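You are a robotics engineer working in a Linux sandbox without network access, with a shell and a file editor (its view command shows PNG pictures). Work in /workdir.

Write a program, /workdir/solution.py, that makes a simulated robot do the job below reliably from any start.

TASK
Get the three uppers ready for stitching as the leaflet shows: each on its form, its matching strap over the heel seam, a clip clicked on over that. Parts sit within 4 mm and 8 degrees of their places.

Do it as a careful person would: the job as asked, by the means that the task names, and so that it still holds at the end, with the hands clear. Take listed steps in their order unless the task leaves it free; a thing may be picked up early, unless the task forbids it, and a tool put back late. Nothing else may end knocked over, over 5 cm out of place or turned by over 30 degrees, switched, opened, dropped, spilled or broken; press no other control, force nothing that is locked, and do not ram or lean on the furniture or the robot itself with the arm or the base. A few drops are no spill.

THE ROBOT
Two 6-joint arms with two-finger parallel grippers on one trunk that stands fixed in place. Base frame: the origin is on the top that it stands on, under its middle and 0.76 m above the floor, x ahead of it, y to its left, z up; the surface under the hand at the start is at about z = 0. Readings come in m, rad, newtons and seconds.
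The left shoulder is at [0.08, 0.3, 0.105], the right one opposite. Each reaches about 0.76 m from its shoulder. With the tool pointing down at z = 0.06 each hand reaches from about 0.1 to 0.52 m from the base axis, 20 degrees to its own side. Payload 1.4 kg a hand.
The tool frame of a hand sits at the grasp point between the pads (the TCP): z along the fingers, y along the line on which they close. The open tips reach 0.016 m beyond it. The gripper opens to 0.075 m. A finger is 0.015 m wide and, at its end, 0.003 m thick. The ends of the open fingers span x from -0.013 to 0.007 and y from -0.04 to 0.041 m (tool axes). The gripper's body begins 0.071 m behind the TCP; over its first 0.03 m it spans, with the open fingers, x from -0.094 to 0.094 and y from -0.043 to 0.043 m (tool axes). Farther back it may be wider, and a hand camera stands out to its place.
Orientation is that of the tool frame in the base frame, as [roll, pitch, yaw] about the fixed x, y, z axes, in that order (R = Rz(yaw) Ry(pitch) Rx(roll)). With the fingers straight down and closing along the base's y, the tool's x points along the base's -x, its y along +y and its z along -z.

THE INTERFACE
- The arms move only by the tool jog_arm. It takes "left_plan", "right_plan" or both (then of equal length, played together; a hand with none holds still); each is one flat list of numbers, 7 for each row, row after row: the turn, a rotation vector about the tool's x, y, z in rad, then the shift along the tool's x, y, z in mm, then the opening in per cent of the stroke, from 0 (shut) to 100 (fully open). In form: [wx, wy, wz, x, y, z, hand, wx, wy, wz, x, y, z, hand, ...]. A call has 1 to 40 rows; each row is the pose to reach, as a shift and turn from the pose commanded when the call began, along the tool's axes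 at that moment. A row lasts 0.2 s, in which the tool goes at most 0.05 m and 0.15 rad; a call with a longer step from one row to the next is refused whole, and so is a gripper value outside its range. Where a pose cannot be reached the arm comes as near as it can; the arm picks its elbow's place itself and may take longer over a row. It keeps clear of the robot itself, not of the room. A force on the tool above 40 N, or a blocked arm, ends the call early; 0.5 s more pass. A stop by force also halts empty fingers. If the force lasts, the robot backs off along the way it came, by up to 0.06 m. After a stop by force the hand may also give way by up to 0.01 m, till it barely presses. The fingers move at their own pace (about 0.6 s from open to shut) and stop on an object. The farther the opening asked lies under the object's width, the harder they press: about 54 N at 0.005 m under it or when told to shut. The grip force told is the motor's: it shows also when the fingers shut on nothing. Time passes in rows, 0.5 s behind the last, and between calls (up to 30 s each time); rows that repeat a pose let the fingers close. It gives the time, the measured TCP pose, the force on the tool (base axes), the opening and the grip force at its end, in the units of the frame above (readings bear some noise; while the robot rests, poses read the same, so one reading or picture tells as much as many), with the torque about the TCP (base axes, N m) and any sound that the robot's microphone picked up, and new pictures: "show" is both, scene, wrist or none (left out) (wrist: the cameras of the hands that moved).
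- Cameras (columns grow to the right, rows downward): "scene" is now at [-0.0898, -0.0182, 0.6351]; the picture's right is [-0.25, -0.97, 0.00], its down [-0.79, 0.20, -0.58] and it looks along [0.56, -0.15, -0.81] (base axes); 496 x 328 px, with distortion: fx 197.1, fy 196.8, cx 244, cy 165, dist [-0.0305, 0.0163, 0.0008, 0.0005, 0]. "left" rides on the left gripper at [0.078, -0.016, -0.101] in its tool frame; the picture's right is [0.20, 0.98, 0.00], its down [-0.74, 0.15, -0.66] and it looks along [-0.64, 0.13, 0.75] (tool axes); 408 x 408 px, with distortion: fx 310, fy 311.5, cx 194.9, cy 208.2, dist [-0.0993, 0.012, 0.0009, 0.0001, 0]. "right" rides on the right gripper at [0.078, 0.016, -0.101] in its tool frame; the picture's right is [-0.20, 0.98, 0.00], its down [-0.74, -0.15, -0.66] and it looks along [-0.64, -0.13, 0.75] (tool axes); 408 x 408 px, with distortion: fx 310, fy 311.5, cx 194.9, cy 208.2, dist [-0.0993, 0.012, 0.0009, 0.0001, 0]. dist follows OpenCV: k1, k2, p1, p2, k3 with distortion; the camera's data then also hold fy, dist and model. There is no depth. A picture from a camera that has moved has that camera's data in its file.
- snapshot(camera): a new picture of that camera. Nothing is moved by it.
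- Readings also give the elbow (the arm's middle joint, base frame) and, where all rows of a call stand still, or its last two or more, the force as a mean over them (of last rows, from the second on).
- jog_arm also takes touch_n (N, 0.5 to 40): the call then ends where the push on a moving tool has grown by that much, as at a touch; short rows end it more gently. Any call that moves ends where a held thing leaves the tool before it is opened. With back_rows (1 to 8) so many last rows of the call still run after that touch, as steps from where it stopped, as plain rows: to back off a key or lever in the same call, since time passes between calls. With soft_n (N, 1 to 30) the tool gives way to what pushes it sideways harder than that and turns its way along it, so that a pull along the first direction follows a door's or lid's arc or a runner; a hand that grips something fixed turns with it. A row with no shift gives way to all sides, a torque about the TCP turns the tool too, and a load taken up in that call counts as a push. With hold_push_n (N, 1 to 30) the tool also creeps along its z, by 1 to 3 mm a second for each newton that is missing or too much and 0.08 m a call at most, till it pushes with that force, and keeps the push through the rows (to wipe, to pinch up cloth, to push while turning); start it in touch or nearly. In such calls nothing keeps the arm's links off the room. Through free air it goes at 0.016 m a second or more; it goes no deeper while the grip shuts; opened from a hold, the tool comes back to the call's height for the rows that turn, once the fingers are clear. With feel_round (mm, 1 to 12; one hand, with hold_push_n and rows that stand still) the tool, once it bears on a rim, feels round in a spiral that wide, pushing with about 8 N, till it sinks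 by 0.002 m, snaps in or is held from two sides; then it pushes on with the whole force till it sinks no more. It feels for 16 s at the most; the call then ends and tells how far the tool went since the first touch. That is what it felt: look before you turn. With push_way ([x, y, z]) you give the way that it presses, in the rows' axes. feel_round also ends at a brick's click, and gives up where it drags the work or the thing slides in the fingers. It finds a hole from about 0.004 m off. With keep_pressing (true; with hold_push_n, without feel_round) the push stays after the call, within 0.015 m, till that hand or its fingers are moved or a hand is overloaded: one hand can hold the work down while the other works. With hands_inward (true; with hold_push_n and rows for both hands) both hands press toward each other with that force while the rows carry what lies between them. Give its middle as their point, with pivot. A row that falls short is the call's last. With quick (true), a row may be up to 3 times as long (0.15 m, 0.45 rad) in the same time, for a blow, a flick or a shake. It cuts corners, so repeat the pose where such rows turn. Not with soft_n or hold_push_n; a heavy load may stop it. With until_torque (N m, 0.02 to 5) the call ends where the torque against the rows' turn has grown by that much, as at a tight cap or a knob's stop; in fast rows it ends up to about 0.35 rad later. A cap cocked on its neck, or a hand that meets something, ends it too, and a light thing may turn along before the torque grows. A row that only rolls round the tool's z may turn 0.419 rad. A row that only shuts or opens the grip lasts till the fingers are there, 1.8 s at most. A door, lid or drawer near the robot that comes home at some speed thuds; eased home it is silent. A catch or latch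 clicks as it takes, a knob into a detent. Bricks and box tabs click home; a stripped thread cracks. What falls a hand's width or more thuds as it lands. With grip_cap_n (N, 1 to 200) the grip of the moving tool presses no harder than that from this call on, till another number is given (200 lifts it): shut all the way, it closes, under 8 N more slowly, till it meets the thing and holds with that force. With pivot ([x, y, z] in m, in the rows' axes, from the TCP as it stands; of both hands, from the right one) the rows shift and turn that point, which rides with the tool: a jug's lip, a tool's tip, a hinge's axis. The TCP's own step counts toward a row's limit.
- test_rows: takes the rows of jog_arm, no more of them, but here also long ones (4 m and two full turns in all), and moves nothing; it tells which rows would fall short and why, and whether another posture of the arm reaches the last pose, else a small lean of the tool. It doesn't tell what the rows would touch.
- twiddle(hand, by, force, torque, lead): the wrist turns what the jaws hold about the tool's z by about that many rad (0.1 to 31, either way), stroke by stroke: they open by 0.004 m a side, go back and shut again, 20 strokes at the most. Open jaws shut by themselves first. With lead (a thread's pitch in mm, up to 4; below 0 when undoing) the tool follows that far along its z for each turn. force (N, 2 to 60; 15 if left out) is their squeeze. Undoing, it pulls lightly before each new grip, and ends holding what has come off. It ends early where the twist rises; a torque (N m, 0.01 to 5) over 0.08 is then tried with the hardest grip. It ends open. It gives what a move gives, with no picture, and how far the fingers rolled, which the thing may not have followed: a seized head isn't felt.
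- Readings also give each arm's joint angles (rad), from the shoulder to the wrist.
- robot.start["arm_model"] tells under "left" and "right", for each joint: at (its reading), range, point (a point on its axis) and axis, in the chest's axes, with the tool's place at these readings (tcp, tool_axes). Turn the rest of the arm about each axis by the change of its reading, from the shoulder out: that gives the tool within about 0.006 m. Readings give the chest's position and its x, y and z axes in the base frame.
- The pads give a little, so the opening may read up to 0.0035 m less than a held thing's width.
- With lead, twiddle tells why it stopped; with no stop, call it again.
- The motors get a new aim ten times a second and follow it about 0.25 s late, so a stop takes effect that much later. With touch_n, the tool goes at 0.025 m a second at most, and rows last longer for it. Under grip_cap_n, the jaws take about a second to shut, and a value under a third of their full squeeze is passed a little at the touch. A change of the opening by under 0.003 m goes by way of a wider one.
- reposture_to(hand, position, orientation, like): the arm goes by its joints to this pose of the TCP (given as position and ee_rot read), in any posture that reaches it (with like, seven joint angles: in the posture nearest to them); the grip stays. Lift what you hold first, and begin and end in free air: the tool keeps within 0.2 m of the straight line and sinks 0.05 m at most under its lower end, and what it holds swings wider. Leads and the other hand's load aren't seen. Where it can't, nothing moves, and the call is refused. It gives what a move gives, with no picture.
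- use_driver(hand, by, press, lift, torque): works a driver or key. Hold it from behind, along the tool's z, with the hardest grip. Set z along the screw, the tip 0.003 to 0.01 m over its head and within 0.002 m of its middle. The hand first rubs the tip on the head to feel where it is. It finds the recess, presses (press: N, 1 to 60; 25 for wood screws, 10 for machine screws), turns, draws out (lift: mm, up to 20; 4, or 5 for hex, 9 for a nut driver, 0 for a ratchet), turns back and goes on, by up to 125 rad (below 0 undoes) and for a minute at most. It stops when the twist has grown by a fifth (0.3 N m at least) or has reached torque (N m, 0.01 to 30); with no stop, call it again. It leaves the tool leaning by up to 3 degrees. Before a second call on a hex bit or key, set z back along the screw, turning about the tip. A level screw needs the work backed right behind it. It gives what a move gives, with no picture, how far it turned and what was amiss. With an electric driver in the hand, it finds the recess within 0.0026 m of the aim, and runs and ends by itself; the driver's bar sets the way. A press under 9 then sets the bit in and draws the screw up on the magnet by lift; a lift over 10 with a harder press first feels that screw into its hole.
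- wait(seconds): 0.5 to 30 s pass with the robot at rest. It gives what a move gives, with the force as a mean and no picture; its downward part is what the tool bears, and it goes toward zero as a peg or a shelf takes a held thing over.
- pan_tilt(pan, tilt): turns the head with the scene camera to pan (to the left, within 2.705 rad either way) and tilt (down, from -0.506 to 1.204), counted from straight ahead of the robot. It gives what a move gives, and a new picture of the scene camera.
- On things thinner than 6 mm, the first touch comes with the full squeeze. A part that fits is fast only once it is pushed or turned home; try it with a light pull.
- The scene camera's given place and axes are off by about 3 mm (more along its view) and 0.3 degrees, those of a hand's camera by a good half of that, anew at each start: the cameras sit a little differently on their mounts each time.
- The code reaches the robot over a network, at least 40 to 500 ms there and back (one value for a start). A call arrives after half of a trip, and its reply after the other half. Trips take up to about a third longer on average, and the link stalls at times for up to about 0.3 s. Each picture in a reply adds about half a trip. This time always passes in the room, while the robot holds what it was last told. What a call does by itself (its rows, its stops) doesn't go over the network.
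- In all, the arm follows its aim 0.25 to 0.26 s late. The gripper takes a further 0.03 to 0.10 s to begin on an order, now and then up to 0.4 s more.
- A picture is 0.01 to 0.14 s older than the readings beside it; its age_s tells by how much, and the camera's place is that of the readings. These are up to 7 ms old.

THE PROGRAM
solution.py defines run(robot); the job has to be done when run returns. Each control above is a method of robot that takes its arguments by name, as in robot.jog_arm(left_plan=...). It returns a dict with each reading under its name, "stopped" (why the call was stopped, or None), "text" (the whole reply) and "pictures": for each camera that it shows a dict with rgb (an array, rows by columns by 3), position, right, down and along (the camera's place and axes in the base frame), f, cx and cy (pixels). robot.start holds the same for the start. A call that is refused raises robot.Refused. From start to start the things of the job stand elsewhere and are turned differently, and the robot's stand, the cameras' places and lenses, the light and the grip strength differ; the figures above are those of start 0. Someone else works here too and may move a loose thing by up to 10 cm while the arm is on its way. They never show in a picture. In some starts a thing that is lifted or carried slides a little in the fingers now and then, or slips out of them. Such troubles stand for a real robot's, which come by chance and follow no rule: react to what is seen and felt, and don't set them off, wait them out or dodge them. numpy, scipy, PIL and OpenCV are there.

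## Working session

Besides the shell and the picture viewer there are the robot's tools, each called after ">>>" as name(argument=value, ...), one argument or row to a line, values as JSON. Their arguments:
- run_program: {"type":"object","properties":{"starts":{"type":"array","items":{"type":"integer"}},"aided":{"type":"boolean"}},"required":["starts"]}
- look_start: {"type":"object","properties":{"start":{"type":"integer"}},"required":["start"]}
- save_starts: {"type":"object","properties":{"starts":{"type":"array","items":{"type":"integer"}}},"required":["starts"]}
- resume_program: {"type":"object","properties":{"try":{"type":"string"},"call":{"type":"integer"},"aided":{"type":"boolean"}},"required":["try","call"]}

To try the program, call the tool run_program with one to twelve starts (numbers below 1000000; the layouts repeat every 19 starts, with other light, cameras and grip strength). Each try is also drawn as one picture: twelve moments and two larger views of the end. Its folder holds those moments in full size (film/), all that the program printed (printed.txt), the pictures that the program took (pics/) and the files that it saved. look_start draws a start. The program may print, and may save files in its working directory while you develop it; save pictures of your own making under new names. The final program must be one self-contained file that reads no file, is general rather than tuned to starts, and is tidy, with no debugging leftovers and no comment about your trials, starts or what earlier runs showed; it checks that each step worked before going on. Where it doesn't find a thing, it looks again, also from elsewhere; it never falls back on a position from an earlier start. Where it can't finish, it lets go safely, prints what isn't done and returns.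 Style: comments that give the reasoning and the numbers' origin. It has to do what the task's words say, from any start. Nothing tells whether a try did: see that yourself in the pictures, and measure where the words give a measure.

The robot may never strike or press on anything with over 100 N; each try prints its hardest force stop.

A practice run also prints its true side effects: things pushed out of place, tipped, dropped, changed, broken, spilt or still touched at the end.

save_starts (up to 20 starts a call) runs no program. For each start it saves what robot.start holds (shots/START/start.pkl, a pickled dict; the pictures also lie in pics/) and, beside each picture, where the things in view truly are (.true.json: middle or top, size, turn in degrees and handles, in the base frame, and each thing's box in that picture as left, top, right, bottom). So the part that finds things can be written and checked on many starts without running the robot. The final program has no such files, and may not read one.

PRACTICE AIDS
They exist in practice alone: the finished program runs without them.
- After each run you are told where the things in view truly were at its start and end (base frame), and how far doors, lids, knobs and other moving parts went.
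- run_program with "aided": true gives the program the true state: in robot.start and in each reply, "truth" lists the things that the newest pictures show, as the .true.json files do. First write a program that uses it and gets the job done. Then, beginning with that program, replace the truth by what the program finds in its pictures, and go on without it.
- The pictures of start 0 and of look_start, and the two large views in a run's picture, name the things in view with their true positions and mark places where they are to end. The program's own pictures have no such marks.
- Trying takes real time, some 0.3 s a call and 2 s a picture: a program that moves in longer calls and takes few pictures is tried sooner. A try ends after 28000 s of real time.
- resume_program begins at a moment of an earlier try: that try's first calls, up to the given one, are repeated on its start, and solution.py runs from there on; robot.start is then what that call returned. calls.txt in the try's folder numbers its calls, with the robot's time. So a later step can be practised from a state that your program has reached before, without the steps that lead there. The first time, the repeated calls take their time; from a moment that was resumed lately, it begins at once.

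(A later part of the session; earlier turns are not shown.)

```bash
cd /workdir && ls && wc -l src/*.py
```

```text
ba.py
bak
build.py
cache
collect.py
dbg.py
dev.py
drop.py
dry.py
dryall.sh
e1.py
ed.py
errmodel.py
ev.sh
ev2.sh
ex1.py
ex2.py
ex3.py
ex4.py
fall.py
fing_fit.pkl
fing_fit2.pkl
fit_fing.py
fit_fing2.py
fit_holder.py
fit_shape.py
fit_up.py
gr.py
gr2.py
holder_fit.pkl
kin.py
lay.py
lib0.py
lib1.py
main.py
mont.py
mv.py
mv2.py
mv3.py
mvshow.py
nog.py
off.py
pickmap.py
pics
prepall.py
reach.py
replay.py
runs
shapes0.py
shapes1.py
shots
show.py
solution.py
src
start0
t.py
t1.py
t10.py
t2.py
t3.py
t4.py
t5.py
t6.py
t7.py
t8.py
t9.py
up_fit.pkl
v
vis.py
   147 src/p1_geom.py
   161 src/p2_shapes.py
   254 src/p3_vision.py
   191 src/p4_belief.py
   188 src/p4b_kinds.py
   196 src/p5_motion.py
   195 src/p6_cell.py
   136 src/p7_plan.py
   184 src/p8_watch.py
   248 src/p9_job.py
  1900 total
```

```bash
cd /workdir && cat src/p1_geom.py src/p4b_kinds.py src/p7_plan.py
```

```text
"""Put three uppers on their forms, hang the matching strap over each heel seam, clip it on.

The parts fit with about a millimetre of play, while the arm's readings are off by several
millimetres and degrees.  So nothing is done by the readings alone: models of the parts are
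fitted to the colour borders in the pictures, and one Kalman filter keeps the arms' errors
and the parts' poses together.  Every step is checked in a new picture before the next.

Lengths are in m and angles in rad unless marked.  A pose is a 4 x 4 matrix.
"""
import contextlib
import functools
import itertools
from collections import Counter, namedtuple
from dataclasses import dataclass

import cv2
import numpy as np
from scipy.interpolate import CubicSpline
from scipy.ndimage import gaussian_filter
from scipy.spatial.transform import Rotation

MM = 1e-3
DEG = np.pi / 180
X, Y, Z = range(3)


# ------------------------------------------------------------------------------------ poses

def shift(x=0., y=0., z=0.):
    T = np.eye(4)
    T[:3, 3] = x, y, z
    return T


def turn(axis, angle):
    T = np.eye(4)
    a, b = (axis + 1) % 3, (axis + 2) % 3
    T[a, a] = T[b, b] = np.cos(angle)
    T[b, a] = np.sin(angle)
    T[a, b] = -T[b, a]
    return T


def step(x):
    """The pose for a shift x[:3] and a rotation vector x[3:]."""
    T = shift(*x[:3])
    T[:3, :3] = cv2.Rodrigues(np.asarray(x[3:], float))[0]
    return T


def gap(A, B):
    """The step that leads from pose A to pose B, in A's axes."""
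    D = inverse(A) @ B
    return np.r_[D[:3, 3], Rotation.from_matrix(D[:3, :3]).as_rotvec()]


def inverse(T):
    back = np.eye(4)
    back[:3, :3] = T[:3, :3].T
    back[:3, 3] = -T[:3, :3].T @ T[:3, 3]
    return back


def moved(T, points):
    """Points carried by a pose, or by each of a stack of poses."""
    offset = T[:3, 3] if T.ndim == 2 else T[..., None, :3, 3]
    return np.asarray(points, float) @ T[..., :3, :3].swapaxes(-1, -2) + offset


def frame(right, along, position):
    """A camera's pose from its rounded axes."""
    u, _, v = np.linalg.svd(np.c_[right, np.cross(along, right), along])
    T = shift(*position)
    T[:3, :3] = u @ v
    return T


def pointing(yaw, lean=0.):
    """Fingers down and leaning (degrees) away from the hand's camera, which looks toward yaw."""
    return turn(Z, yaw * DEG) @ turn(Y, np.pi - lean * DEG)


def heading(T):
    return np.arctan2(T[1, 0], T[0, 0])


def levelled(T, height=0.):
    return shift(T[0, 3], T[1, 3], height) @ turn(Z, heading(T))


def up(T, height):
    return shift(z=height) @ T


def apart(A, B):
    """The distance and the angle between two poses."""
    return np.linalg.norm(gap(A, B).reshape(2, 3), axis=1)


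def ramp(x, low, high):
    return np.clip((x - low) / (high - low), 0, 1)


def cube(reach, pitch, axes=3):
    """The points of a lattice that reaches so far to all sides."""
    return np.array(list(itertools.product(np.arange(-reach, reach + pitch / 2, pitch), repeat=axes)))


# ------------------------------------------------------------------------------- kinematics
# Link lengths and joint ranges as robot.start["arm_model"] gives them, without its fixed joint.

UPPER_ARM, FOREARM, FOREARM_BEND, WRIST, HAND, CRANK = 0.264, 0.25224, 0.24017, 0.07395, 0.1663, 0.044
# An elbow within 0.25 rad of straight counts as out of reach: there the tool is hard to steer.
JOINT_LOW = np.array([-2.583, -1.536, FOREARM_BEND + 0.25, -1.536, -1.536, -2.059])
JOINT_HIGH = np.array([3.019, 2.059, 3.054, 1.536, 1.536, 2.059])
SHOULDER = {"left": np.array([0.06, 0.3, 0.105]), "right": np.array([0.06, -0.3, 0.105])}
LINKS = [((0, 0, 0), Z), ((0.02, 0, 0), Y), ((0, 0, UPPER_ARM), Y), ((-0.06, 0, 0.245), Y),
         ((0, 0, WRIST), X), ((0, 0, 0), Z)]


def chain(side, joints):
    """The poses of the six joints and of the tool."""
    poses = [shift(*SHOULDER[side])]
    for (offset, axis), angle in zip(LINKS, joints):
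        poses.append(poses[-1] @ shift(*offset) @ turn(axis, angle))
    return poses[1:] + [poses[-1] @ shift(CRANK, 0, HAND)]


def solve_joints(side, T):
    """The joint angles for a tool pose, or for each of a stack of poses."""
    x, y, z = np.moveaxis(T[..., :3, :] @ [-CRANK, 0, -HAND, 1] - SHOULDER[side], -1, 0)  # the wrist
    swing = np.arctan2(y, x)
    pitch = np.arctan2(np.cos(swing) * T[..., 0, 2] + np.sin(swing) * T[..., 1, 2], T[..., 2, 2]) % (2 * np.pi)
    aside = [np.cos(swing) * T[..., 1, axis] - np.sin(swing) * T[..., 0, axis] for axis in (X, Y, Z)]
    out, high = np.hypot(x, y) - 0.02 - WRIST * np.sin(pitch), z - WRIST * np.cos(pitch)
    bend = np.arccos(np.clip((out ** 2 + high ** 2 - UPPER_ARM ** 2 - FOREARM ** 2) / (2 * UPPER_ARM * FOREARM), -1, 1))
    shoulder = np.arctan2(out, high) - np.arctan2(FOREARM * np.sin(bend), UPPER_ARM + FOREARM * np.cos(bend))
    elbow = bend + FOREARM_BEND
    return np.stack([swing, shoulder, elbow, pitch - shoulder - elbow,
                     -np.arcsin(np.clip(aside[Z], -1, 1)), np.arctan2(aside[X], aside[Y])], -1)


def joint_margin(joints):
    """By how much the joints stay inside their ranges."""
    return np.minimum(joints - JOINT_LOW, JOINT_HIGH - joints).min(-1)


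# --------------------------------------------------------------------------------- handling

# How far a part may be from where it was last seen, by what it rests on.
ON_TABLE = spread(6, 6, 0.3, 0.2, 0.2, 3)        # flat, but it may have been nudged
ON_FORM = spread(0.7, 0.7, 0.15, 0.1, 0.1, 0.4)  # an upper has 1.5 mm of play round its form
ON_EDGE = spread(2, 0.5, 0.3, 2, 1, 1.5)         # straps and clips slide along what they hang on
FALLEN = spread(1.5, 1.5, 1, 4, 4, 4)            # a strap or clip that lies anyhow
LET_GO = spread(1.5, 1.5, 2, 2, 2, 2)
ASTRAY = spread(5, 5, 6, 6, 6, 4)

# A strap's fold rests on the rim, at the seam: half a wall in from the heel's outside and 0.5 mm
# more, since the wall curves away under its edges.  The clip rests on the fold.
HOOK = {paint: shift(-1.8 * MM * size, (-120.2 * size + WALL / 2 + 0.5) * MM, 56.1 * MM * size)
        for paint, size in SIZE.items()}
CLIP_SEAT = shift(z=STRAP_THICKNESS * MM)

STROKE = 0.075
# The hand's pose in the part's axes before and after the pads have closed, the part's width there,
# the opening to come with, and a cost that ranks the grips; one more move of a part costs 1.
Grip = namedtuple("Grip", "pose hold span opening cost")


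PAD = shift(1.4 * MM, 0, 11 * MM)  # where the pads take small parts: 5 mm from their tips


def pinch(height, thickness, width, yaw, lean):
    """A grip at this height of a strap or clip (mm), across its thickness or its width."""
    T = up(pointing(yaw, lean) @ inverse(PAD), height * MM)
    span = (width if yaw % 180 else thickness) * MM
    # At a lean of -35 degrees the camera looks down the part's length and sees next to nothing of it.
    return Grip(T, T, span, span + 14 * MM,
                abs(lean - 10) / 150 + 0.3 * (yaw % 180 > 0) + 3 * ramp(-abs(lean + 35), -35, 0) ** 2)


def top_pinches(section, shoulder=-np.inf):
    """Grips near the top, with the pads above a thicker `shoulder` (mm).

    Those across the width and those that lean far get a fallen part upright again."""
    grips, pad = [], MM * np.array([(-3.8, 0, 15.9), (6.6, 0, 15.9), (6.9, 0, 4), (-14.6, 0, 4)])  # its last 12 mm
    for yaw, lean in itertools.product((0, 180, 90, 270), [*range(-60, 61, 5), -70, 70, -80, 80, -95, 95]):
        grip = pinch(*section, yaw, lean)
        T = up(grip.pose, 0 if yaw % 180 else max(0, shoulder * MM - moved(grip.pose, pad)[:, 2].min()))
        grips.append(grip._replace(pose=T, hold=T))
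    return grips


def side_pinches(*sections):
    """Grips from all sides at these sections."""
    return [pinch(*section, yaw, lean) for section in sections for yaw in (0, 180, 90, 270) for lean in range(-180, 180, 15)]


def end_pinches(top, bottom, sides):
    """Grips from end to end (mm), coming from these sides (degrees; 0 is that of the long leg).

    They take a part that lies along a wall, and can roll it over."""
    poses = [shift(z=(top + bottom) / 2 * MM) @ turn(Z, side * DEG) @ turn(X, 90 * DEG) @ pointing(yaw, 0)
             @ inverse(PAD) @ shift(z=-2.5 * MM) for side in sides for yaw in (0, 180)]
    return [Grip(T, T, (top - bottom) * MM, (top - bottom + 12) * MM, 1) for T in poses]


def roughened(grips):
    """These grips opened less, off centre or askew, for tight corners: the closing pads shove and turn the part."""
    rough = []
    for grip, twist, slant, (x, y) in itertools.product(
            grips, (0, 17, -17, 34, -34), (0, 12, -12, 23, -23), [(0, 0), (4, 0), (-4, 0), (0, 3), (0, -3)]):
        askew, hold = np.hypot(twist, slant), grip.hold @ shift(x * MM)
        if askew < 30 or grip.span < 0.02:  # a long part would slip off the pads
            pose = hold @ PAD @ turn(Z, twist * DEG) @ turn(X, slant * DEG) @ shift(y=y * MM) @ inverse(PAD)
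            rough.append(Grip(pose, hold, grip.span, grip.span + (7 + askew / 5) * MM,
                              1 + askew / 60 + abs(x) / 10 + abs(y) / 5 + 10 * grip.span))
    return rough


def waist_grips():
    """Grips across an upper's waist, low down where the walls are upright, from behind the heel or the toe.

    Far out the arm can only come at a slant; the closing pads then roll the upper by half of it."""
    grips = []
    for yaw, lean, slant in itertools.product((90, -90), (8, 0, 16, -8, 22), (0, 8, -8, 15, -15, 22, -22)):
        pose, hold = [shift(0, -0.035, 0.023) @ turn(Y, angle * DEG) @ pointing(yaw, lean) for angle in (slant, slant / 2)]
        if yaw > 0 or lean <= 8:  # else the crank would come down on the heel
            grips.append(Grip(pose, hold, 0.054, STROKE, abs(lean - 8) / 100 + (slant / 12) ** 2 + 0.1 * (yaw < 0)))
    return grips


def lying(side, tipped):
    """A strap or clip turned about its length and tipped over along x (degrees); side 0 is that of the long leg."""
    return turn(Y, tipped * DEG) @ turn(Z, (side + 90) * DEG)


@dataclass(eq=False)
class Kind:
    """How a kind of part is handled."""

    grips: list
    rough: list      # more grips, for a part that has fallen
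    give: float      # to clear what is under the fingers, a grip may be taken so much higher
    fall: float      # and the part let go so much higher
    hovers: tuple    # the heights from which the hand looks before it takes the part
    approach: list   # and each (height, way back from the toe) from which it looks before it lowers it
    stride: float    # how far it is lowered in one call
    slip: np.ndarray  # how it may shift in the hand
    rests: list      # how it can lie on the table
    rolls: tuple = (0,)  # by how many degrees about its length it may be off that when it is let go


UPPER_KIND = Kind(waist_grips(), [], 16 * MM, 16 * MM, (0.065, 0.042), [(0.035, 0), (0.018, 0)], 4 * MM,
                  spread(2, 0.5, 3, 1.5, 2.5, 1.5), [np.eye(4)])
# The long leg goes down outside the heel first and then comes in, till the short one is over the rim.
STRAP_KIND = Kind(top_pinches((-4.3, 8.4, 15)),
                  side_pinches((-4.3, 8.4, 15), (-11, 8.5, 15), (-17, 8.7, 15))
                  + end_pinches(1.9, -44, range(-105, 106, 15)) + end_pinches(1.9, -22, range(150, 211, 15)),
                  6 * MM, 13 * MM, (0.04, 0.018), [(0.057, 0.006), (0.028, 0.004), (0.027, 0)], 2.5 * MM,
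                  spread(0.4, 0.3, 2, 1.5, 3, 1.5), [lying(90, 90), lying(-90, 90), lying(0, 88.5), lying(180, 93)])
# The pads take the tab and stay 2.8 mm clear of the bow.  A clip on its face must be rolled onto its side first.
CLIP_ENDS = end_pinches(14.9, -16.5, range(0, 360, 15))
CLIP_KIND = Kind(top_pinches((9, 4.9, 12), shoulder=4.5) + CLIP_ENDS,
                 side_pinches((10, 4.9, 12), (-4, 13.2, 13)) + CLIP_ENDS,
                 6 * MM, 5 * MM, (0.04, 0.016), [(0.035, 0), (0.02, 0)], 2 * MM, spread(0.4, 0.3, 2, 1.5, 3, 1.5),
                 [lying(90, 90), lying(-90, 90), lying(0, 104), lying(180, 104), lying(0, 0)], (0, 25, -25))


def resting(part, T, height=0.):
    """Pose T, raised or lowered till the part stands on a surface of this height."""
    return up(T, height - moved(T, part.mesh.points)[:, 2].min())


# ------------------------------------------------------------------------------------- room

def lattice(x, y, z):
    """Points about 25 mm apart on the surface of a block (mm)."""
    axes = [np.linspace(low, high, int((high - low) / 25) + 2) for low, high in (x, y, z)]
    points = np.array(list(itertools.product(*axes)))
    return MM * points[((points == points.min(0)) | (points == points.max(0))).any(1)]


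# The fingers' rail, its crank, the gripper's body with the camera, and the wrist (tool axes).  By the
# torque when it touches, the crank's end comes to 53 mm of the grasp point; it needs less margin.
BODY = np.vstack([lattice((-60, 14), (-62, 62), (-75, -55)), lattice((-94, -75), (-43, 43), (-71, -57)),
                  lattice((-94, 94), (-43, 43), (-120, -71)), lattice((-85, 0), (-40, 40), (-220, -150))])


@functools.cache
def finger_points(span, opening):
    """Points round the room that the fingers sweep between these two widths (tool axes)."""
    cuts = np.array(FINGER_CUTS) * MM
    z = np.linspace(cuts[0, 0], cuts[-1, 0], 30)
    low, high, inner, outer = [np.interp(z, cuts[:, 0], column) for column in cuts[:, 1:].T]
    edges = [(k, x) for k in range(30) for x in np.linspace(low[k], high[k], 5 if k == 29 else 2)]
    return np.array([(x, way * y, z[k]) for k, x in edges for way in (1, -1)
                     for y in np.linspace(span / 2 + inner[k], opening / 2 + outer[k] + MM, 6)])


def clearance(points, boxes):
    """Each point's distance from the nearest box (pose, low corner, high corner); negative inside."""
    least, columns = np.inf, points.reshape(-1, 3).T.copy()
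    for T, low, high in boxes:
        out = abs(T[:3, :3].T @ (columns - moved(T, (low + high) / 2)[:, None])) - (high - low)[:, None] / 2
        least = np.minimum(least, np.linalg.norm(np.maximum(out, 0), axis=0) + np.minimum(out.max(0), 0))
    return least.reshape(points.shape[:-1])


class Relief:
    """The height of the things over each square millimetre of the table."""

    CORNER = np.float32([-0.2, -1])

    def __init__(self, things):
        self.exact = np.zeros((1700, 1000), np.float32)
        faces = np.vstack([moved(thing.pose(), thing.mesh.points)[thing.mesh.faces] for thing in things])
        faces = faces[np.cross(faces[:, 1] - faces[:, 0], faces[:, 2] - faces[:, 0])[:, 2] > 0]
        tops = faces[..., 2].max(1)
        for k in np.argsort(tops):
            cv2.fillConvexPoly(self.exact, np.round((faces[k, :, :2] - self.CORNER) / MM).astype(np.int32), tops[k])
        self.widened = cv2.dilate(self.exact, np.ones((25, 25)))  # to close the gaps between BODY's points
        self.narrowed = cv2.erode(self.exact, np.ones((9, 9)))  # what a fallen part surely lies on, not beside

    def sunk(self, points, heights):
        """How deep the deepest of each set of points lies under these heights; negative if all are above."""
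        flat = (points[..., :2].reshape(-1, points.shape[-2], 2).astype(np.float32) - self.CORNER) * np.float32(1 / MM)
        return (cv2.remap(heights, flat, None, cv2.INTER_NEAREST).reshape(points.shape[:-1]) - points[..., 2]).max(-1)

    def lift(self, T, grip):
        """How much higher a hand at T must be for its fingers to clear things by 1 mm, its body by 8."""
        return np.maximum(np.maximum(self.sunk(moved(T, finger_points(grip.span, grip.opening)), self.exact) + MM, 0),
                          self.sunk(moved(T, BODY), self.widened) + 8 * MM)


# --------------------------------------------------------------------------------- planning

class Place(namedtuple("Place", "base rest footing release cost", defaults=(np.eye(4), 0.))):
    """Where a part can rest: a pose on another thing or, with no base, on the table.

    `footing` is the part's sigma there, and `release` leads on to the pose in which it is let go."""

    def pose(self):
        return self.base.pose() @ self.rest if self.base else self.rest

    def holds(self, part):
        """Within 3 mm and 6 degrees: the job's 4 and 8, less what the pictures may be off."""
        angle = 1.5 if part.big else 6  # an upper is long: at 1.5 degrees its ends are 3 mm off
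        return part.known() and part.parent is self.base and all(apart(self.rest, part.local()) < [3 * MM, angle * DEG])


def seat_of(cell, upper):
    return Place(cell.board, SEAT[upper.paint], ON_FORM)


def berths(cell, part):
    """The free places on other things that a part fits."""
    if part.big:
        return [seat_of(cell, part)] if part.kind else []
    slots, lift = (STRAP_SLOTS, np.eye(4)) if part.kind is STRAP_KIND else (CLIP_SLOTS, CLIP_SEAT)
    places = [Place(cell.holder, slot @ turn(Z, way), ON_EDGE) for slot in slots for way in (0, np.pi) if cell.holder.known()]
    # A heel is harder to leave again, the more so with the long leg inside.
    places += [Place(upper, HOOK[paint] @ lift @ turn(Z, way), ON_EDGE, cost=0.4 + way / 5) for way in (0, np.pi)
               for paint, upper in cell.uppers.items() if seat_of(cell, upper).holds(upper)]
    taken = [thing.pose() for thing in cell.others(part) if thing.kind is part.kind]
    return [place for place in places if all(apart(place.pose(), T)[0] > 0.025 for T in taken)]


def perches(cell, part):
    """Where a strap or clip can wait.  On the holder's straight edges it may be let go aslant: it swings back."""
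    places = berths(cell, part)
    return [place for place in places if part.kind is STRAP_KIND and place.base is not cell.holder] + [
        place._replace(release=up(turn(Y, tilt * DEG), 7.5 * MM * abs(np.sin(tilt * DEG))), cost=abs(tilt) / 100)
        for place in places if place.base is cell.holder for tilt in (0, 25, -25, 48, -48)]


def bench(cell, pitch):
    """Points on the stretch of table that the job's things are laid out on."""
    return moved(cell.board.pose(), [(x, y, 0) for x in np.arange(-0.42, 0.43, pitch) for y in np.arange(-0.23, 0.1, pitch)])


def spots(cell, part, rests):
    """Free places on the table for a part that lies in one of these ways; the nearer, the cheaper."""
    boxes, here, points = cell.obstacles(part)[1:], part.pose()[:3, 3], bench(cell, 0.06)
    if not part.big:  # a dozen that leave room for the hand, where the right arm moves most freely
        points = points[clearance(points, boxes) > 0.06]
        points = points[np.argsort(abs(np.linalg.norm(points - SHOULDER["right"], axis=1) - 0.3))[:12]]
    places, outline = [], part.mesh.points[::len(part.mesh.points) // 60 + 1]
    for rest, yaw, roll in itertools.product(rests, range(0, 360, 30), part.kind.rolls):
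        T = resting(part, turn(Z, yaw * DEG) @ rest)
        release = inverse(T) @ resting(part, T @ turn(Z, roll * DEG))
        poses = np.array([shift(x, y) @ T for x, y, _ in points]).reshape(-1, 4, 4)
        places += [Place(None, T, ON_TABLE if part.big else FALLEN, release, 0.6 + np.linalg.norm(T[:3, 3] - here) + abs(roll) / 100)
                   for T in poses[clearance(moved(poses, outline), boxes).min(1) > 0.03]]
    return places


class Planner:
    """Finds the cheapest chain of moves that gets a part to a goal.

    A stop on the way lets the hand take a new grip, or the left arm pass the part on to the right."""

    def __init__(self, cell, part):
        self.cell, self.part, self.kind = cell, part, part.kind
        self.relief, self.fixtures = Relief(cell.others(part)), cell.fixtures()[1:]
        # Only the right arm is calibrated well enough to take small parts and to fit any.
        self.arms = list(cell.arms.values())[:1 + part.big]

    def strain(self, poses, grip, allowance):
        """For each of the hand's poses and each arm, what it costs to be there; infinite where it cannot be."""
        costs = np.full((len(poses), len(self.arms)), np.inf)
        # The hand comes from above, so the fingers must point down and close nearly level.
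        some = np.flatnonzero((poses[:, 2, 2] < -0.3) & (abs(poses[:, 2, 1]) < 0.42))
        if not len(some):
            return costs
        margins = np.stack([np.minimum(arm.margin(poses[some]), arm.margin(up(poses[some], self.kind.approach[-1][0])))
                            for arm in self.arms], 1)
        some, margins = some[margins.max(1) > -0.01], margins[margins.max(1) > -0.01]
        if len(some):
            T = poses[some]
            lift, room = self.relief.lift(T, grip), clearance(moved(T, BODY[::3]), self.fixtures).min(1)
            cost = 0.6 * lift / allowance + ramp(-room, -0.03, 0) ** 2 + 0.6 * ramp(np.arccos(-T[:, 2, 2]), 0.4, 1.2)
            costs[some] = np.where((margins > -0.01) & ((lift < allowance) & (room > 0))[:, None],
                                   cost[:, None] + ramp(-margins, -0.12, 0.01) ** 2, np.inf)
        return costs

    def taking(self, grips, poses):
        """Costs by pose, grip and arm; the left arm is the second choice."""
        return np.stack([self.strain(np.array(poses) @ grip.pose, grip, self.kind.give) + grip.cost
                         for grip in grips], 1) + 0.3 * np.arange(len(self.arms))

    def putting(self, grips, places):
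        """Costs by place, grip and arm."""
        poses = np.array([place.pose() @ place.release for place in places])
        extra = np.array([[[place.cost, np.inf if place.base else place.cost][:len(self.arms)]] for place in places])
        return np.stack([self.strain(poses @ grip.hold, grip, self.kind.fall) for grip in grips], 1) + extra

    def next_move(self, goals, failed=()):
        """The arm, grip and place of the first move.  Grips like the `failed` ones cost more."""
        part, grips = self.part, self.kind.grips
        if self.cell.riders(part):  # the crank must not be over a heel with something on it
            grips = [grip for grip in grips if grip.pose[1, 0] < 0]
        if part.parent in [arm.tool for arm in self.arms]:
            firsts = [arm.grasp._replace(hold=inverse(part.local())) for arm in self.arms if arm.held is part]
            start = np.array([0 if arm.held is part else np.inf for arm in self.arms])
        else:
            downward = [grip for grip in self.kind.rough if not part.parent and (part.pose() @ grip.pose)[2, 2] < -0.6]
            firsts = grips + roughened(downward)
            start = self.taking(firsts, [part.pose()])[0]
            for k in np.flatnonzero(start.min(1) < np.inf):
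                start[k] += 0.3 * sum(apart(firsts[k].pose, other.pose)[1] < 0.25 for other in failed)
            best = np.argsort(start.min(1))[:np.clip(np.sum(start.min(1) < np.inf), 1, 120)]
            firsts, start = [firsts[k] for k in best], start[best]
        total, stops = start + self.putting(firsts, goals), []
        upright = part.pose()[2, :3]  # no grip turns a part right over on the table
        rests = [rest for rest in self.kind.rests if rest[2, :3] @ upright > -0.3]
        # Stops are only worked out while the best chain so far costs more than one with them would.
        for least, more in [(1.2, lambda: perches(self.cell, part)), (2.6, lambda: spots(self.cell, part, rests))]:
            if start.min() < np.inf and total.min() > least and (stops := stops + more()):
                taking, putting = self.taking(grips, [stop.pose() for stop in stops]), self.putting(grips, goals + stops)
                ahead = np.r_[np.zeros(len(goals)), np.full(len(stops), np.inf)][:, None, None]
                for _ in range(3):
                    ahead[len(goals):, 0, 0] = 1 + (taking + (putting + ahead).min(0)).min((1, 2))
                total = start + self.putting(firsts, goals + stops) + ahead
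        if total.min() == np.inf:
            raise Trouble(f"no grip gets the {part.name} from where it is to its place")
        place, grip, arm = np.unravel_index(total.argmin(), total.shape)
        self.cost = total.min()
        return self.arms[arm], firsts[grip], (goals + stops)[place]
```

```bash
cd /workdir && cat src/p5_motion.py src/p6_cell.py
```

```text
# ----------------------------------------------------------------------------------- motion

class Trouble(Exception):
    """A step did not work out; the text says what was seen or felt."""


JOINT_MARGIN = 0.02  # the arm rests up to 0.01 rad off its command; twice that is kept from a joint's end


class Arm:
    """One arm with its gripper and camera.  All poses that it is given are true ones."""

    def __init__(self, cell, side):
        self.cell, self.side, self.opening = cell, side, STROKE
        self.held, self.grasp = None, None  # the part in the fingers, and the grip that it was taken with
        belief, way = cell.belief, 1 if side == "right" else -1
        self.tool = Tool(belief, side)
        # The camera's nominal mount; at each start it sits about a millimetre off that.
        self.camera = Part(belief, side + " camera")
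        self.camera.put(self.tool, frame([-0.2025 * way, 0.9793, 0], [-0.6426, -0.1329 * way, 0.7546],
                                         [0.0778, 0.016 * way, -0.1007]), spread(1.5, 1, 1.6, 0.15, 0.15, 0.15))
        self.fingers = Part(belief, "fingers")
        self.housing = Part(belief, "housing", block((-60, 14), (-75, 75), (-100, -50), FINGER))
        self.camera.blinds = [self.fingers, self.housing]
        for part in self.camera.blinds:
            part.put(self.tool, np.eye(4), np.zeros(6))

    def read(self, reply):
        self.reading = shift(*reply[self.side + "_position"])
        self.reading[:3, :3] = Rotation.from_euler("xyz", reply[self.side + "_ee_rot"]).as_matrix()
        self.width = reply[self.side + "_grip_width"]
        self.force = np.array(reply[self.side + "_wrist_force"])
        self.tool.read(self.reading)
        self.fingers.mesh = fingers_mesh(self.width)

    def outline(self, links=6):
        """Generous blocks round the arm's first links, for what it hides in the pictures."""
        _, shoulder, elbow, wrist, _, _, tool = chain(self.side, self.tool.joints)
        blocks = [((-50, 50), (-50, 50), (-105, 45), shift(*SHOULDER[self.side])),
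                  ((-42, 42), (-50, 50), (-42, 305), shoulder), ((-95, 10), (-45, 45), (0, 280), elbow),
                  ((-90, 45), (-50, 50), (-35, 115), wrist), ((-85, 100), (-65, 65), (-170, -55), tool),
                  ((-50, 12), (-55, 55), (-55, 20), tool)]
        return functools.reduce(Mesh.__add__, [block(x, y, z, FINGER).placed(T) for x, y, z, T in blocks[:links]])

    def margin(self, T):
        return joint_margin(self.tool.joints_for(T)) - JOINT_MARGIN

    def within_reach(self, T):
        """The pose itself or, since the wrist cannot bend far enough higher up, with the fingers leant outward."""
        across = np.cross(T[:3, 3] - SHOULDER[self.side], [0, 0, 1])
        across = T[:3, :3].T @ across / np.linalg.norm(across)
        leant = (T @ step(np.r_[0, 0, 0, across * lean * DEG]) for lean in range(0, 46, 3))
        return next((pose for pose in leant if self.margin(pose) > 0), T)

    def jog(self, steps):
        """One call; `steps` lead from where the hand is."""
        plan = [float(v) for x in steps for v in (*x[3:], *x[:3] / MM, 100 * self.opening / STROKE)]
        reply = self.cell.call("jog_arm", **{self.side + "_plan": plan})
        if self.held and self.width < self.grasp.span / 2:
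            lost, self.held = self.held, None
            lost.lose()
            raise Trouble(f"the {lost.name} has left the fingers")
        if reply["stopped"]:
            raise Trouble(f"the {self.side} arm was stopped: {reply['stopped']}")

    def follow(self, readings):
        """Rows count from the hand's reading, so the arm's lag never adds up from call to call."""
        readings = list(readings) + [readings[-1]]  # the last row lets the arm come to rest
        for k in range(0, len(readings), 30):
            self.jog([gap(self.reading, T) for T in readings[k:k + 30]])

    def grip(self, opening):
        self.opening = float(np.clip(opening, 0, STROKE))
        self.jog([np.zeros(6)] * 3)

    def glide(self, goal, stride=0.015):
        """Go straight to `goal`."""
        if self.margin(goal) < -JOINT_MARGIN:
            raise Trouble(f"the {self.side} arm cannot reach the pose")
        way = gap(self.reading, chain(self.side, self.tool.joints_for(goal))[-1])
        rows = int(max(np.linalg.norm(way[:3]) / stride, np.linalg.norm(way[3:]) / 0.08)) + 1
        self.follow([self.reading @ step(way * (k + 1) / rows) for k in range(rows)])

    def rise(self, height):
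        """Go straight up, or as far as the arm can without leaning."""
        for part in (1, 0.8, 0.6, 0.4, 0.2):
            goal = up(self.tool.pose(), height * part)
            if self.margin(goal) > -JOINT_MARGIN / 2:
                self.glide(goal, stride=0.008)
                return

    def settle(self, goal, tolerance=0.6 * MM):
        """Friction leaves the hand 1 to 3 mm off its command: steer the rest away."""
        for _ in range(5):
            if np.linalg.norm(self.force) > 9:  # in free air it reads under 5 N
                raise Trouble(f"the {self.side} hand has met something")
            error = gap(self.tool.pose(), goal)
            if np.linalg.norm(error[:3]) > 0.01 or np.linalg.norm(error[3:]) > 0.08:
                self.glide(goal)
            elif np.linalg.norm(error[:3]) > tolerance or np.linalg.norm(error[3:]) > 0.7 * DEG:
                self.jog([0.8 * error])
            else:
                return

    def lower(self, goal, stride, press=7 * MM):
        """Go down to `goal` in short calls that each steer back to the vertical line through it.

        Ends at a click, or when the hand lags `press` behind its command: the arm is a spring of
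        about 1 N/mm, and a truer gauge than the force reading with the joints' friction in it.
        Then eases off.  Returns the height left over the goal."""
        lag, clicks, now = 0., self.cell.clicks, self.tool.pose()
        for _ in range(60):
            left = now[2, 3] - goal[2, 3]
            if left < 0.4 * MM or lag > press or self.cell.clicks > clicks:
                break
            drop = min(left + 0.3 * MM, stride)
            # A gain of 0.6 sideways keeps the joints' stick and slip from swinging up.
            aside = np.clip(0.6 * gap(now, up(goal, left)), -spread(9, 9, 9, 4, 4, 4), spread(9, 9, 9, 4, 4, 4))
            self.jog([np.r_[-drop * now[2, :3], 0, 0, 0] + aside])
            before, now = now, self.tool.pose()
            lag = max(0., lag + drop - (before[2, 3] - now[2, 3]))
        if lag > 3 * MM:  # up to 2 mm are the joints' friction
            self.jog([np.r_[(lag - 1.5 * MM) * now[2, :3], 0, 0, 0]])
        return left

    def draw_up(self, height, across):
        """Go up in short calls that sway 1.2 mm to either side along `across`.

        Rubbing steadily on one side, a strap would lift its upper's heel till the wall wedges
        between its legs; at each change of side the heel drops back."""
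        start = self.tool.pose()
        for k in range(1, round(height / (3 * MM)) + 1):
            goal = up(shift(*across * 1.2 * MM * (-1) ** k) @ start, 3 * MM * k)
            self.jog([gap(self.tool.pose(), goal)])

    def travel(self, goal):
        """Go to `goal` by the joints, on the shortest of some routes that keeps clear of things."""
        def joints_for(T):
            joints = self.tool.joints_for(self.within_reach(T))
            return np.clip(joints, JOINT_LOW + JOINT_MARGIN, JOINT_HIGH - JOINT_MARGIN)

        def raised(T, height):
            return up(T, max(height - T[2, 3], 0))

        start, boxes = self.tool.pose(), self.cell.obstacles(self.held)
        points = np.vstack([BODY[::2], self.fingers.mesh.points])
        if self.held:
            mesh = self.held.mesh
            points = np.vstack([points, moved(self.held.local(), mesh.points[::len(mesh.points) // 60 + 1])])
        routes = []
        for height, radius in itertools.product((0, 0.10, 0.13, 0.16, 0.2), (None, 0.3, 0.24)):
            stops = [joints_for(raised(T, height)) for T in (start, goal)]
            if radius:  # draw the hand in on the way, as round the leaflet's edge
                between = [self.tool.true_pose(stops[0] + (stops[1] - stops[0]) * part) for part in (0.2, 0.8)]
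                outs = [T[:2, 3] - SHOULDER[self.side][:2] for T in between]
                stops[1:1] = [joints_for(shift(*out * (radius / np.linalg.norm(out) - 1)) @ T)
                              for T, out in zip(between, outs)]
            stops = [self.tool.joints] + stops + [joints_for(goal)]
            path = np.vstack([np.linspace(a, b, int(abs(b - a).max() / 0.05) + 2)[1:] for a, b in zip(stops, stops[1:])])
            swept = moved(np.array([self.tool.true_pose(joints) for joints in path]), points)
            tight = np.maximum(0.03 - clearance(swept, boxes).min(1), 0) / 0.01
            routes.append((np.sum(tight ** 3) + abs(np.diff(stops, axis=0)).sum(), stops))
        stops = min(routes, key=lambda route: route[0])[1]
        readings = []
        for a, b in zip(stops, stops[1:]):
            # Rows of 35 mm and 0.11 rad leave room for the lag below the 50 mm and 0.15 rad allowed.
            fine = [chain(self.side, joints)[-1] for joints in np.linspace(a, b, 11)]
            hops = np.array([gap(A, B) for A, B in zip(fine, fine[1:])]) * 10 / np.repeat([0.035, 0.11], 3)
            rows = int(np.linalg.norm(hops.reshape(-1, 3), axis=1).max()) + 1
            readings += [chain(self.side, joints)[-1] for joints in np.linspace(a, b, rows + 1)[1:]]
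        self.follow(readings)

    def gaze(self, point, distance, yaws, lean=10):
        """Bring the camera so far from the point, looking toward the first of the yaws (degrees) that it can.

        At a lean of -20 degrees it looks about straight down."""
        boxes, points = self.cell.obstacles(), np.vstack([BODY, fingers_mesh(STROKE).points])
        for mores in [(0, -10, 10), (-20, 20, 30)]:
            for back, yaw, more in itertools.product((0, 0.03, 0.06), yaws, mores):
                # The point then shows a little below the picture's middle, clear of the open fingers.
                T = shift(*point) @ pointing(yaw, lean + more) @ shift(0.01, 0, 0.12 - distance - back)
                if self.margin(T) > 0.02 and clearance(moved(T, points), boxes).min() > 0.012:
                    self.opening = self.opening if self.held else STROKE
                    self.travel(T)
                    return True
        return False

    def park(self, swing=None, reach=0.3):
        """Wait high above the table, turned by `swing` degrees about the shoulder or else aside."""
        if swing is None:
            swing = -50 if self.side == "right" else 35
        goal = shift(*SHOULDER[self.side][:2]) @ turn(Z, swing * DEG) @ shift(reach, 0, 0.17) @ pointing(0, 22)
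        if apart(self.tool.pose(), goal)[0] > 0.03:
            self.travel(goal)


# ------------------------------------------------------------------------------- the cell

GOOD = 0.55  # share of borders matched: a right fit has over 0.7, in deep shade 0.58; a wrong one under 0.5
# Where to look for a part: at `poses` on a parent, each moved by the level `shifts`, within `sigma`.
Guess = namedtuple("Guess", "parent sigma poses shifts")
# Swing (degrees) and reach of the right and the left arm, and the head's pan, for views past the arms.
LOOKOUTS = [((), (), 0), ((50, 0.45), (), -0.7),
            ((-75, 0.42), (70, 0.42), 0.15), ((70, 0.45), (70, 0.42), -0.95)]
POLE = block((-45, 45), (-45, 45), (0, 40), FINGER)  # the foot of the head's pole, which slants backward


class Cell:
    """The robot and what it knows of the things round it."""

    def __init__(self, robot):
        belief = Belief()
        self.robot, self.belief, self.clicks = robot, belief, 0
        self.arms = {side: Arm(self, side) for side in ("right", "left")}
        self.head, self.shade = Part(belief, "head camera"), Part(belief, "robot")
        self.shade.anchor, self.head.blinds = np.eye(4), [self.shade]
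        self.board = Part(belief, "board", board_mesh(), WOOD)
        self.holder = Part(belief, "holder", holder_mesh(), WOOD)
        self.uppers = {paint: Part(belief, f"{name} upper", upper_mesh(paint), paint, UPPER_KIND)
                       for paint, name in NAMES.items()}
        self.straps = {paint: Part(belief, f"{name} strap", strap_mesh(paint), paint, STRAP_KIND)
                       for paint, name in NAMES.items()}
        self.clips = [Part(belief, "clip", clip_mesh(), YELLOW, CLIP_KIND) for _ in CLIP_SLOTS]
        self.things = [self.board, self.holder, *self.uppers.values(), *self.straps.values(), *self.clips]
        for clip, slot in zip(self.clips, CLIP_SLOTS):
            clip.put(self.holder, slot, ON_EDGE)
        self.read(robot.start)

    def read(self, reply):
        self.reply = reply
        self.clicks += any(sound in str(reply.get("heard")) for sound in ("snap", "click"))
        for arm in self.arms.values():
            arm.read(reply)

    def call(self, control, **arguments):
        try:
            reply = getattr(self.robot, control)(**arguments)
        except self.robot.Refused as refusal:
            raise Trouble(f"{control} was refused: {refusal}") from None
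        if "right_position" in reply:  # a snapshot comes without readings
            self.read(reply)
        return reply

    def riders(self, part):
        return [thing for thing in self.things if thing.parent is part and thing.anchor is not None]

    def others(self, part):
        """The known things, but for this part and what it carries."""
        return [thing for thing in self.things if thing.known() and part not in thing.lineage()]

    def fixtures(self):
        """Boxes (pose, low corner, high corner) round what is never moved."""
        boxes = [(shift(z=-1), -np.ones(3) * [2, 2, 1], np.ones(3) * [2, 2, 1]),  # the table
                 (shift(), np.array([-0.3, -0.045, 0]), np.array([0.045, 0.045, 1]))]  # the head's pole
        for shoulder in SHOULDER.values():  # each arm's foot plate and first two joints
            boxes += [(shift(*shoulder[:2]), np.array([-0.05, -0.1, 0]), np.array([0.05, 0.1, 0.025])),
                      (shift(*shoulder[:2]), np.array([-0.05, -0.05, 0]), np.array([0.055, 0.05, 0.15]))]
        if self.board.known():  # the leaflet stands behind the board's toe end and leans away from it
            boxes.append((self.board.pose() @ shift(0, 0.155) @ turn(X, -15 * DEG),
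                          np.array([-0.24, 0, -0.05]), np.array([0.24, 0.2, 0.3])))
        return boxes

    def obstacles(self, but=None):
        return self.fixtures() + [(thing.pose(), thing.mesh.points.min(0), thing.mesh.points.max(0))
                                  for thing in self.others(but)]

    # -- looking

    def fit(self, view, camera, subjects, start=None):
        others = [part for part in self.things + camera.blinds if part.known() and part not in subjects]
        return Fit(view, camera, subjects, others, start)

    def expected(self, view, camera, parts):
        """The depth and the paint that these parts should show in each pixel."""
        grid = np.stack(np.meshgrid(*[np.arange(1, size, 3) for size in view.size]), -1)
        back = inverse(camera.pose())
        return [cv2.resize(np.float32(image).reshape(grid.shape[:2]), tuple(view.size), interpolation=cv2.INTER_NEAREST)
                for image in cast([(part.mesh, back @ part.pose()) for part in parts], view.rays(grid))[:2]]

    def sight(self, view, camera, part):
        known = dict.fromkeys(self.others(part) + camera.blinds + [self.shade])
        return Sight(view, camera.pose(), part, *self.expected(view, camera, list(known)))

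    def blobs(self, view, camera, part, size):
        """Where patches (`size` px or more) of the part's paint lie that no known thing explains."""
        sight = self.sight(view, camera, part)
        likeness = view.maps[part.paint] if part.big else view.areas(part.paint)
        blobs = cv2.GaussianBlur(likeness * (1 - sight.explained), (0, 0), size / 2)
        v, u = np.nonzero((blobs == cv2.dilate(blobs, np.ones((17, 17)))) & (blobs > 0.25))
        rays, eye = view.rays(np.c_[u, v][np.argsort(-blobs[v, u])]), camera.pose()
        depth = cast([(thing.mesh, inverse(eye) @ thing.pose()) for thing in self.others(part)], rays)[0]
        depth = np.minimum(depth, eye[2, 3] / np.maximum(-rays @ eye[2, :3], 1e-3))  # or the table
        depth -= 0.02 if part.big else 0.005  # the patch is about half the part's height before what is behind it
        spots = moved(eye, rays * depth[:, None])
        return [spot for spot in spots if spot[0] > -0.05 and np.linalg.norm(spot - SHOULDER["right"]) < 0.82]

    def search(self, view, camera, part, guesses):
        """Fit the likeliest poses of each guess and keep the best, if it is convincing.

        With no sigma in a guess, the part is where it was and the camera is not."""
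        riders, hidden = self.riders(part), self.expected(view, camera, camera.blinds)[1] == FINGER

        def match(T, shifts, x=None):
            back, shifts = inverse(camera.pose(x)), shifts @ levelled(T)[:3, :3].T
            items = [(part.mesh, back @ T)] + [(rider.mesh, back @ T @ rider.local()) for rider in riders]
            scores = scan(view, items, shifts @ back[:3, :3].T, hidden)
            return scores.max(), shift(*shifts[scores.argmax()]) @ T

        # The head's camera shows so few borders that the painted areas must bear them out; near by,
        # a strap seen on edge has hardly any area.
        before, rated, least = (part.parent, part.anchor, part.sigma), [], 0.35 if camera is self.head else -0.1
        for parent, sigma, poses, shifts in guesses:
            base = parent.pose() if parent else np.eye(4)
            hits = sorted((match(base @ T, shifts) for T in poses), key=lambda hit: -hit[0])
            for area, T in hits[:5 if len(guesses) < 3 else 2]:
                if area > least - 0.25:
                    if sigma is not None:
                        part.put(parent, inverse(base) @ T, sigma)
                    fit = self.fit(view, camera, [part], inverse(camera.pose()) @ T if sigma is None else None)
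                    area = match(part.pose(fit.x), np.zeros((1, 3)), fit.x)[0]
                    if fit.share(part) > GOOD and area > least:
                        rating = (area + 0.5) * fit.share(part) * (0.85 if sigma is ASTRAY else 1)  # it fits anything
                        rated.append((rating, (parent, part.anchor, sigma), fit))
        part.parent, part.anchor, part.sigma = before
        if rated:
            _, found, fit = max(rated, key=lambda choice: choice[0])
            if found[2] is not None:
                part.put(*found)
            fit.accept()
        return bool(rated)

    def spot(self, view, part):
        """Look for a part all over the table in a picture of the head's camera."""
        # Board and holder must be within the right arm's reach; the left can hand uppers on to it.
        spots = [spot for spot in self.blobs(view, self.head, part, 7)
                 if part.kind or np.linalg.norm(spot - SHOULDER["right"]) < 0.6]
        poses = [shift(*spot[:2]) @ turn(Z, yaw * DEG) for spot in spots[:5] for yaw in range(0, 360, 15)]
        # The blob may lie anywhere on the part.
        return self.search(view, self.head, part, [Guess(None, ON_TABLE, poses, grid_of(*part.mesh.points.max(0)[:2]))])

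    def overview(self, picture):
        """The view of the head's camera, with the robot as it stands in it."""
        view, self.head.anchor = View(picture), frame(picture["right"], picture["along"], picture["position"])
        self.shade.mesh = POLE + self.arms["right"].outline() + self.arms["left"].outline()
        return view

    def find(self, *parts):
        """Find big parts with the head's camera, moving the arms out of its way; tells whether all were."""
        for right, left, pan in LOOKOUTS:
            self.arms["left"].park(*left)
            self.arms["right"].park(*right)
            view = self.overview(self.call("pan_tilt", pan=pan, tilt=0.98)["pictures"]["scene"])
            for part in parts:
                if not part.known() and self.spot(view, part):
                    part.loosen()  # this camera's place is itself some millimetres off
            if all(part.known() for part in parts):
                return True
        return False

    def snap(self, arm):
        self.view = View(self.call("snapshot", camera=arm.side)["pictures"][arm.side])
        self.shade.mesh = POLE + self.arms["right"].outline(1) + self.arms["left"].outline(1)

    def look(self, arm, *wanted, again=False, lenient=False):
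        """Fit parts in a picture of the hand's camera; returns those that are not as expected.

        What rides on them, the board and the empty fingers are fitted too: they tie down the camera.
        Those, and if `lenient` all, pass when they show too few borders to be judged."""
        if not again:
            self.snap(arm)
        riders = [rider for part in wanted if part is not self.board for rider in self.riders(part)]
        subjects = list(dict.fromkeys([*wanted, *riders, self.board] + ([] if arm.held else [arm.fingers])))
        missing = []
        while subjects:
            fit = self.fit(self.view, arm.camera, subjects)
            wrong = [part for part in subjects
                     if fit.share(part) < GOOD and (fit.shown[part] > 11 or part in wanted and not lenient)]
            if not wrong:
                fit.accept()
                break
            missing.append(min(wrong, key=fit.share))
            subjects.remove(missing[-1])
        return missing


def grid_of(x, y):
    """Up to some 400 shifts that cover so much to either side."""
    pitch = max(np.sqrt(x * y) / 10, 1.5 * MM)
    return np.array([(a, b, 0) for a in np.arange(-x, x + pitch / 2, pitch) for b in np.arange(-y, y + pitch / 2, pitch)])
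```

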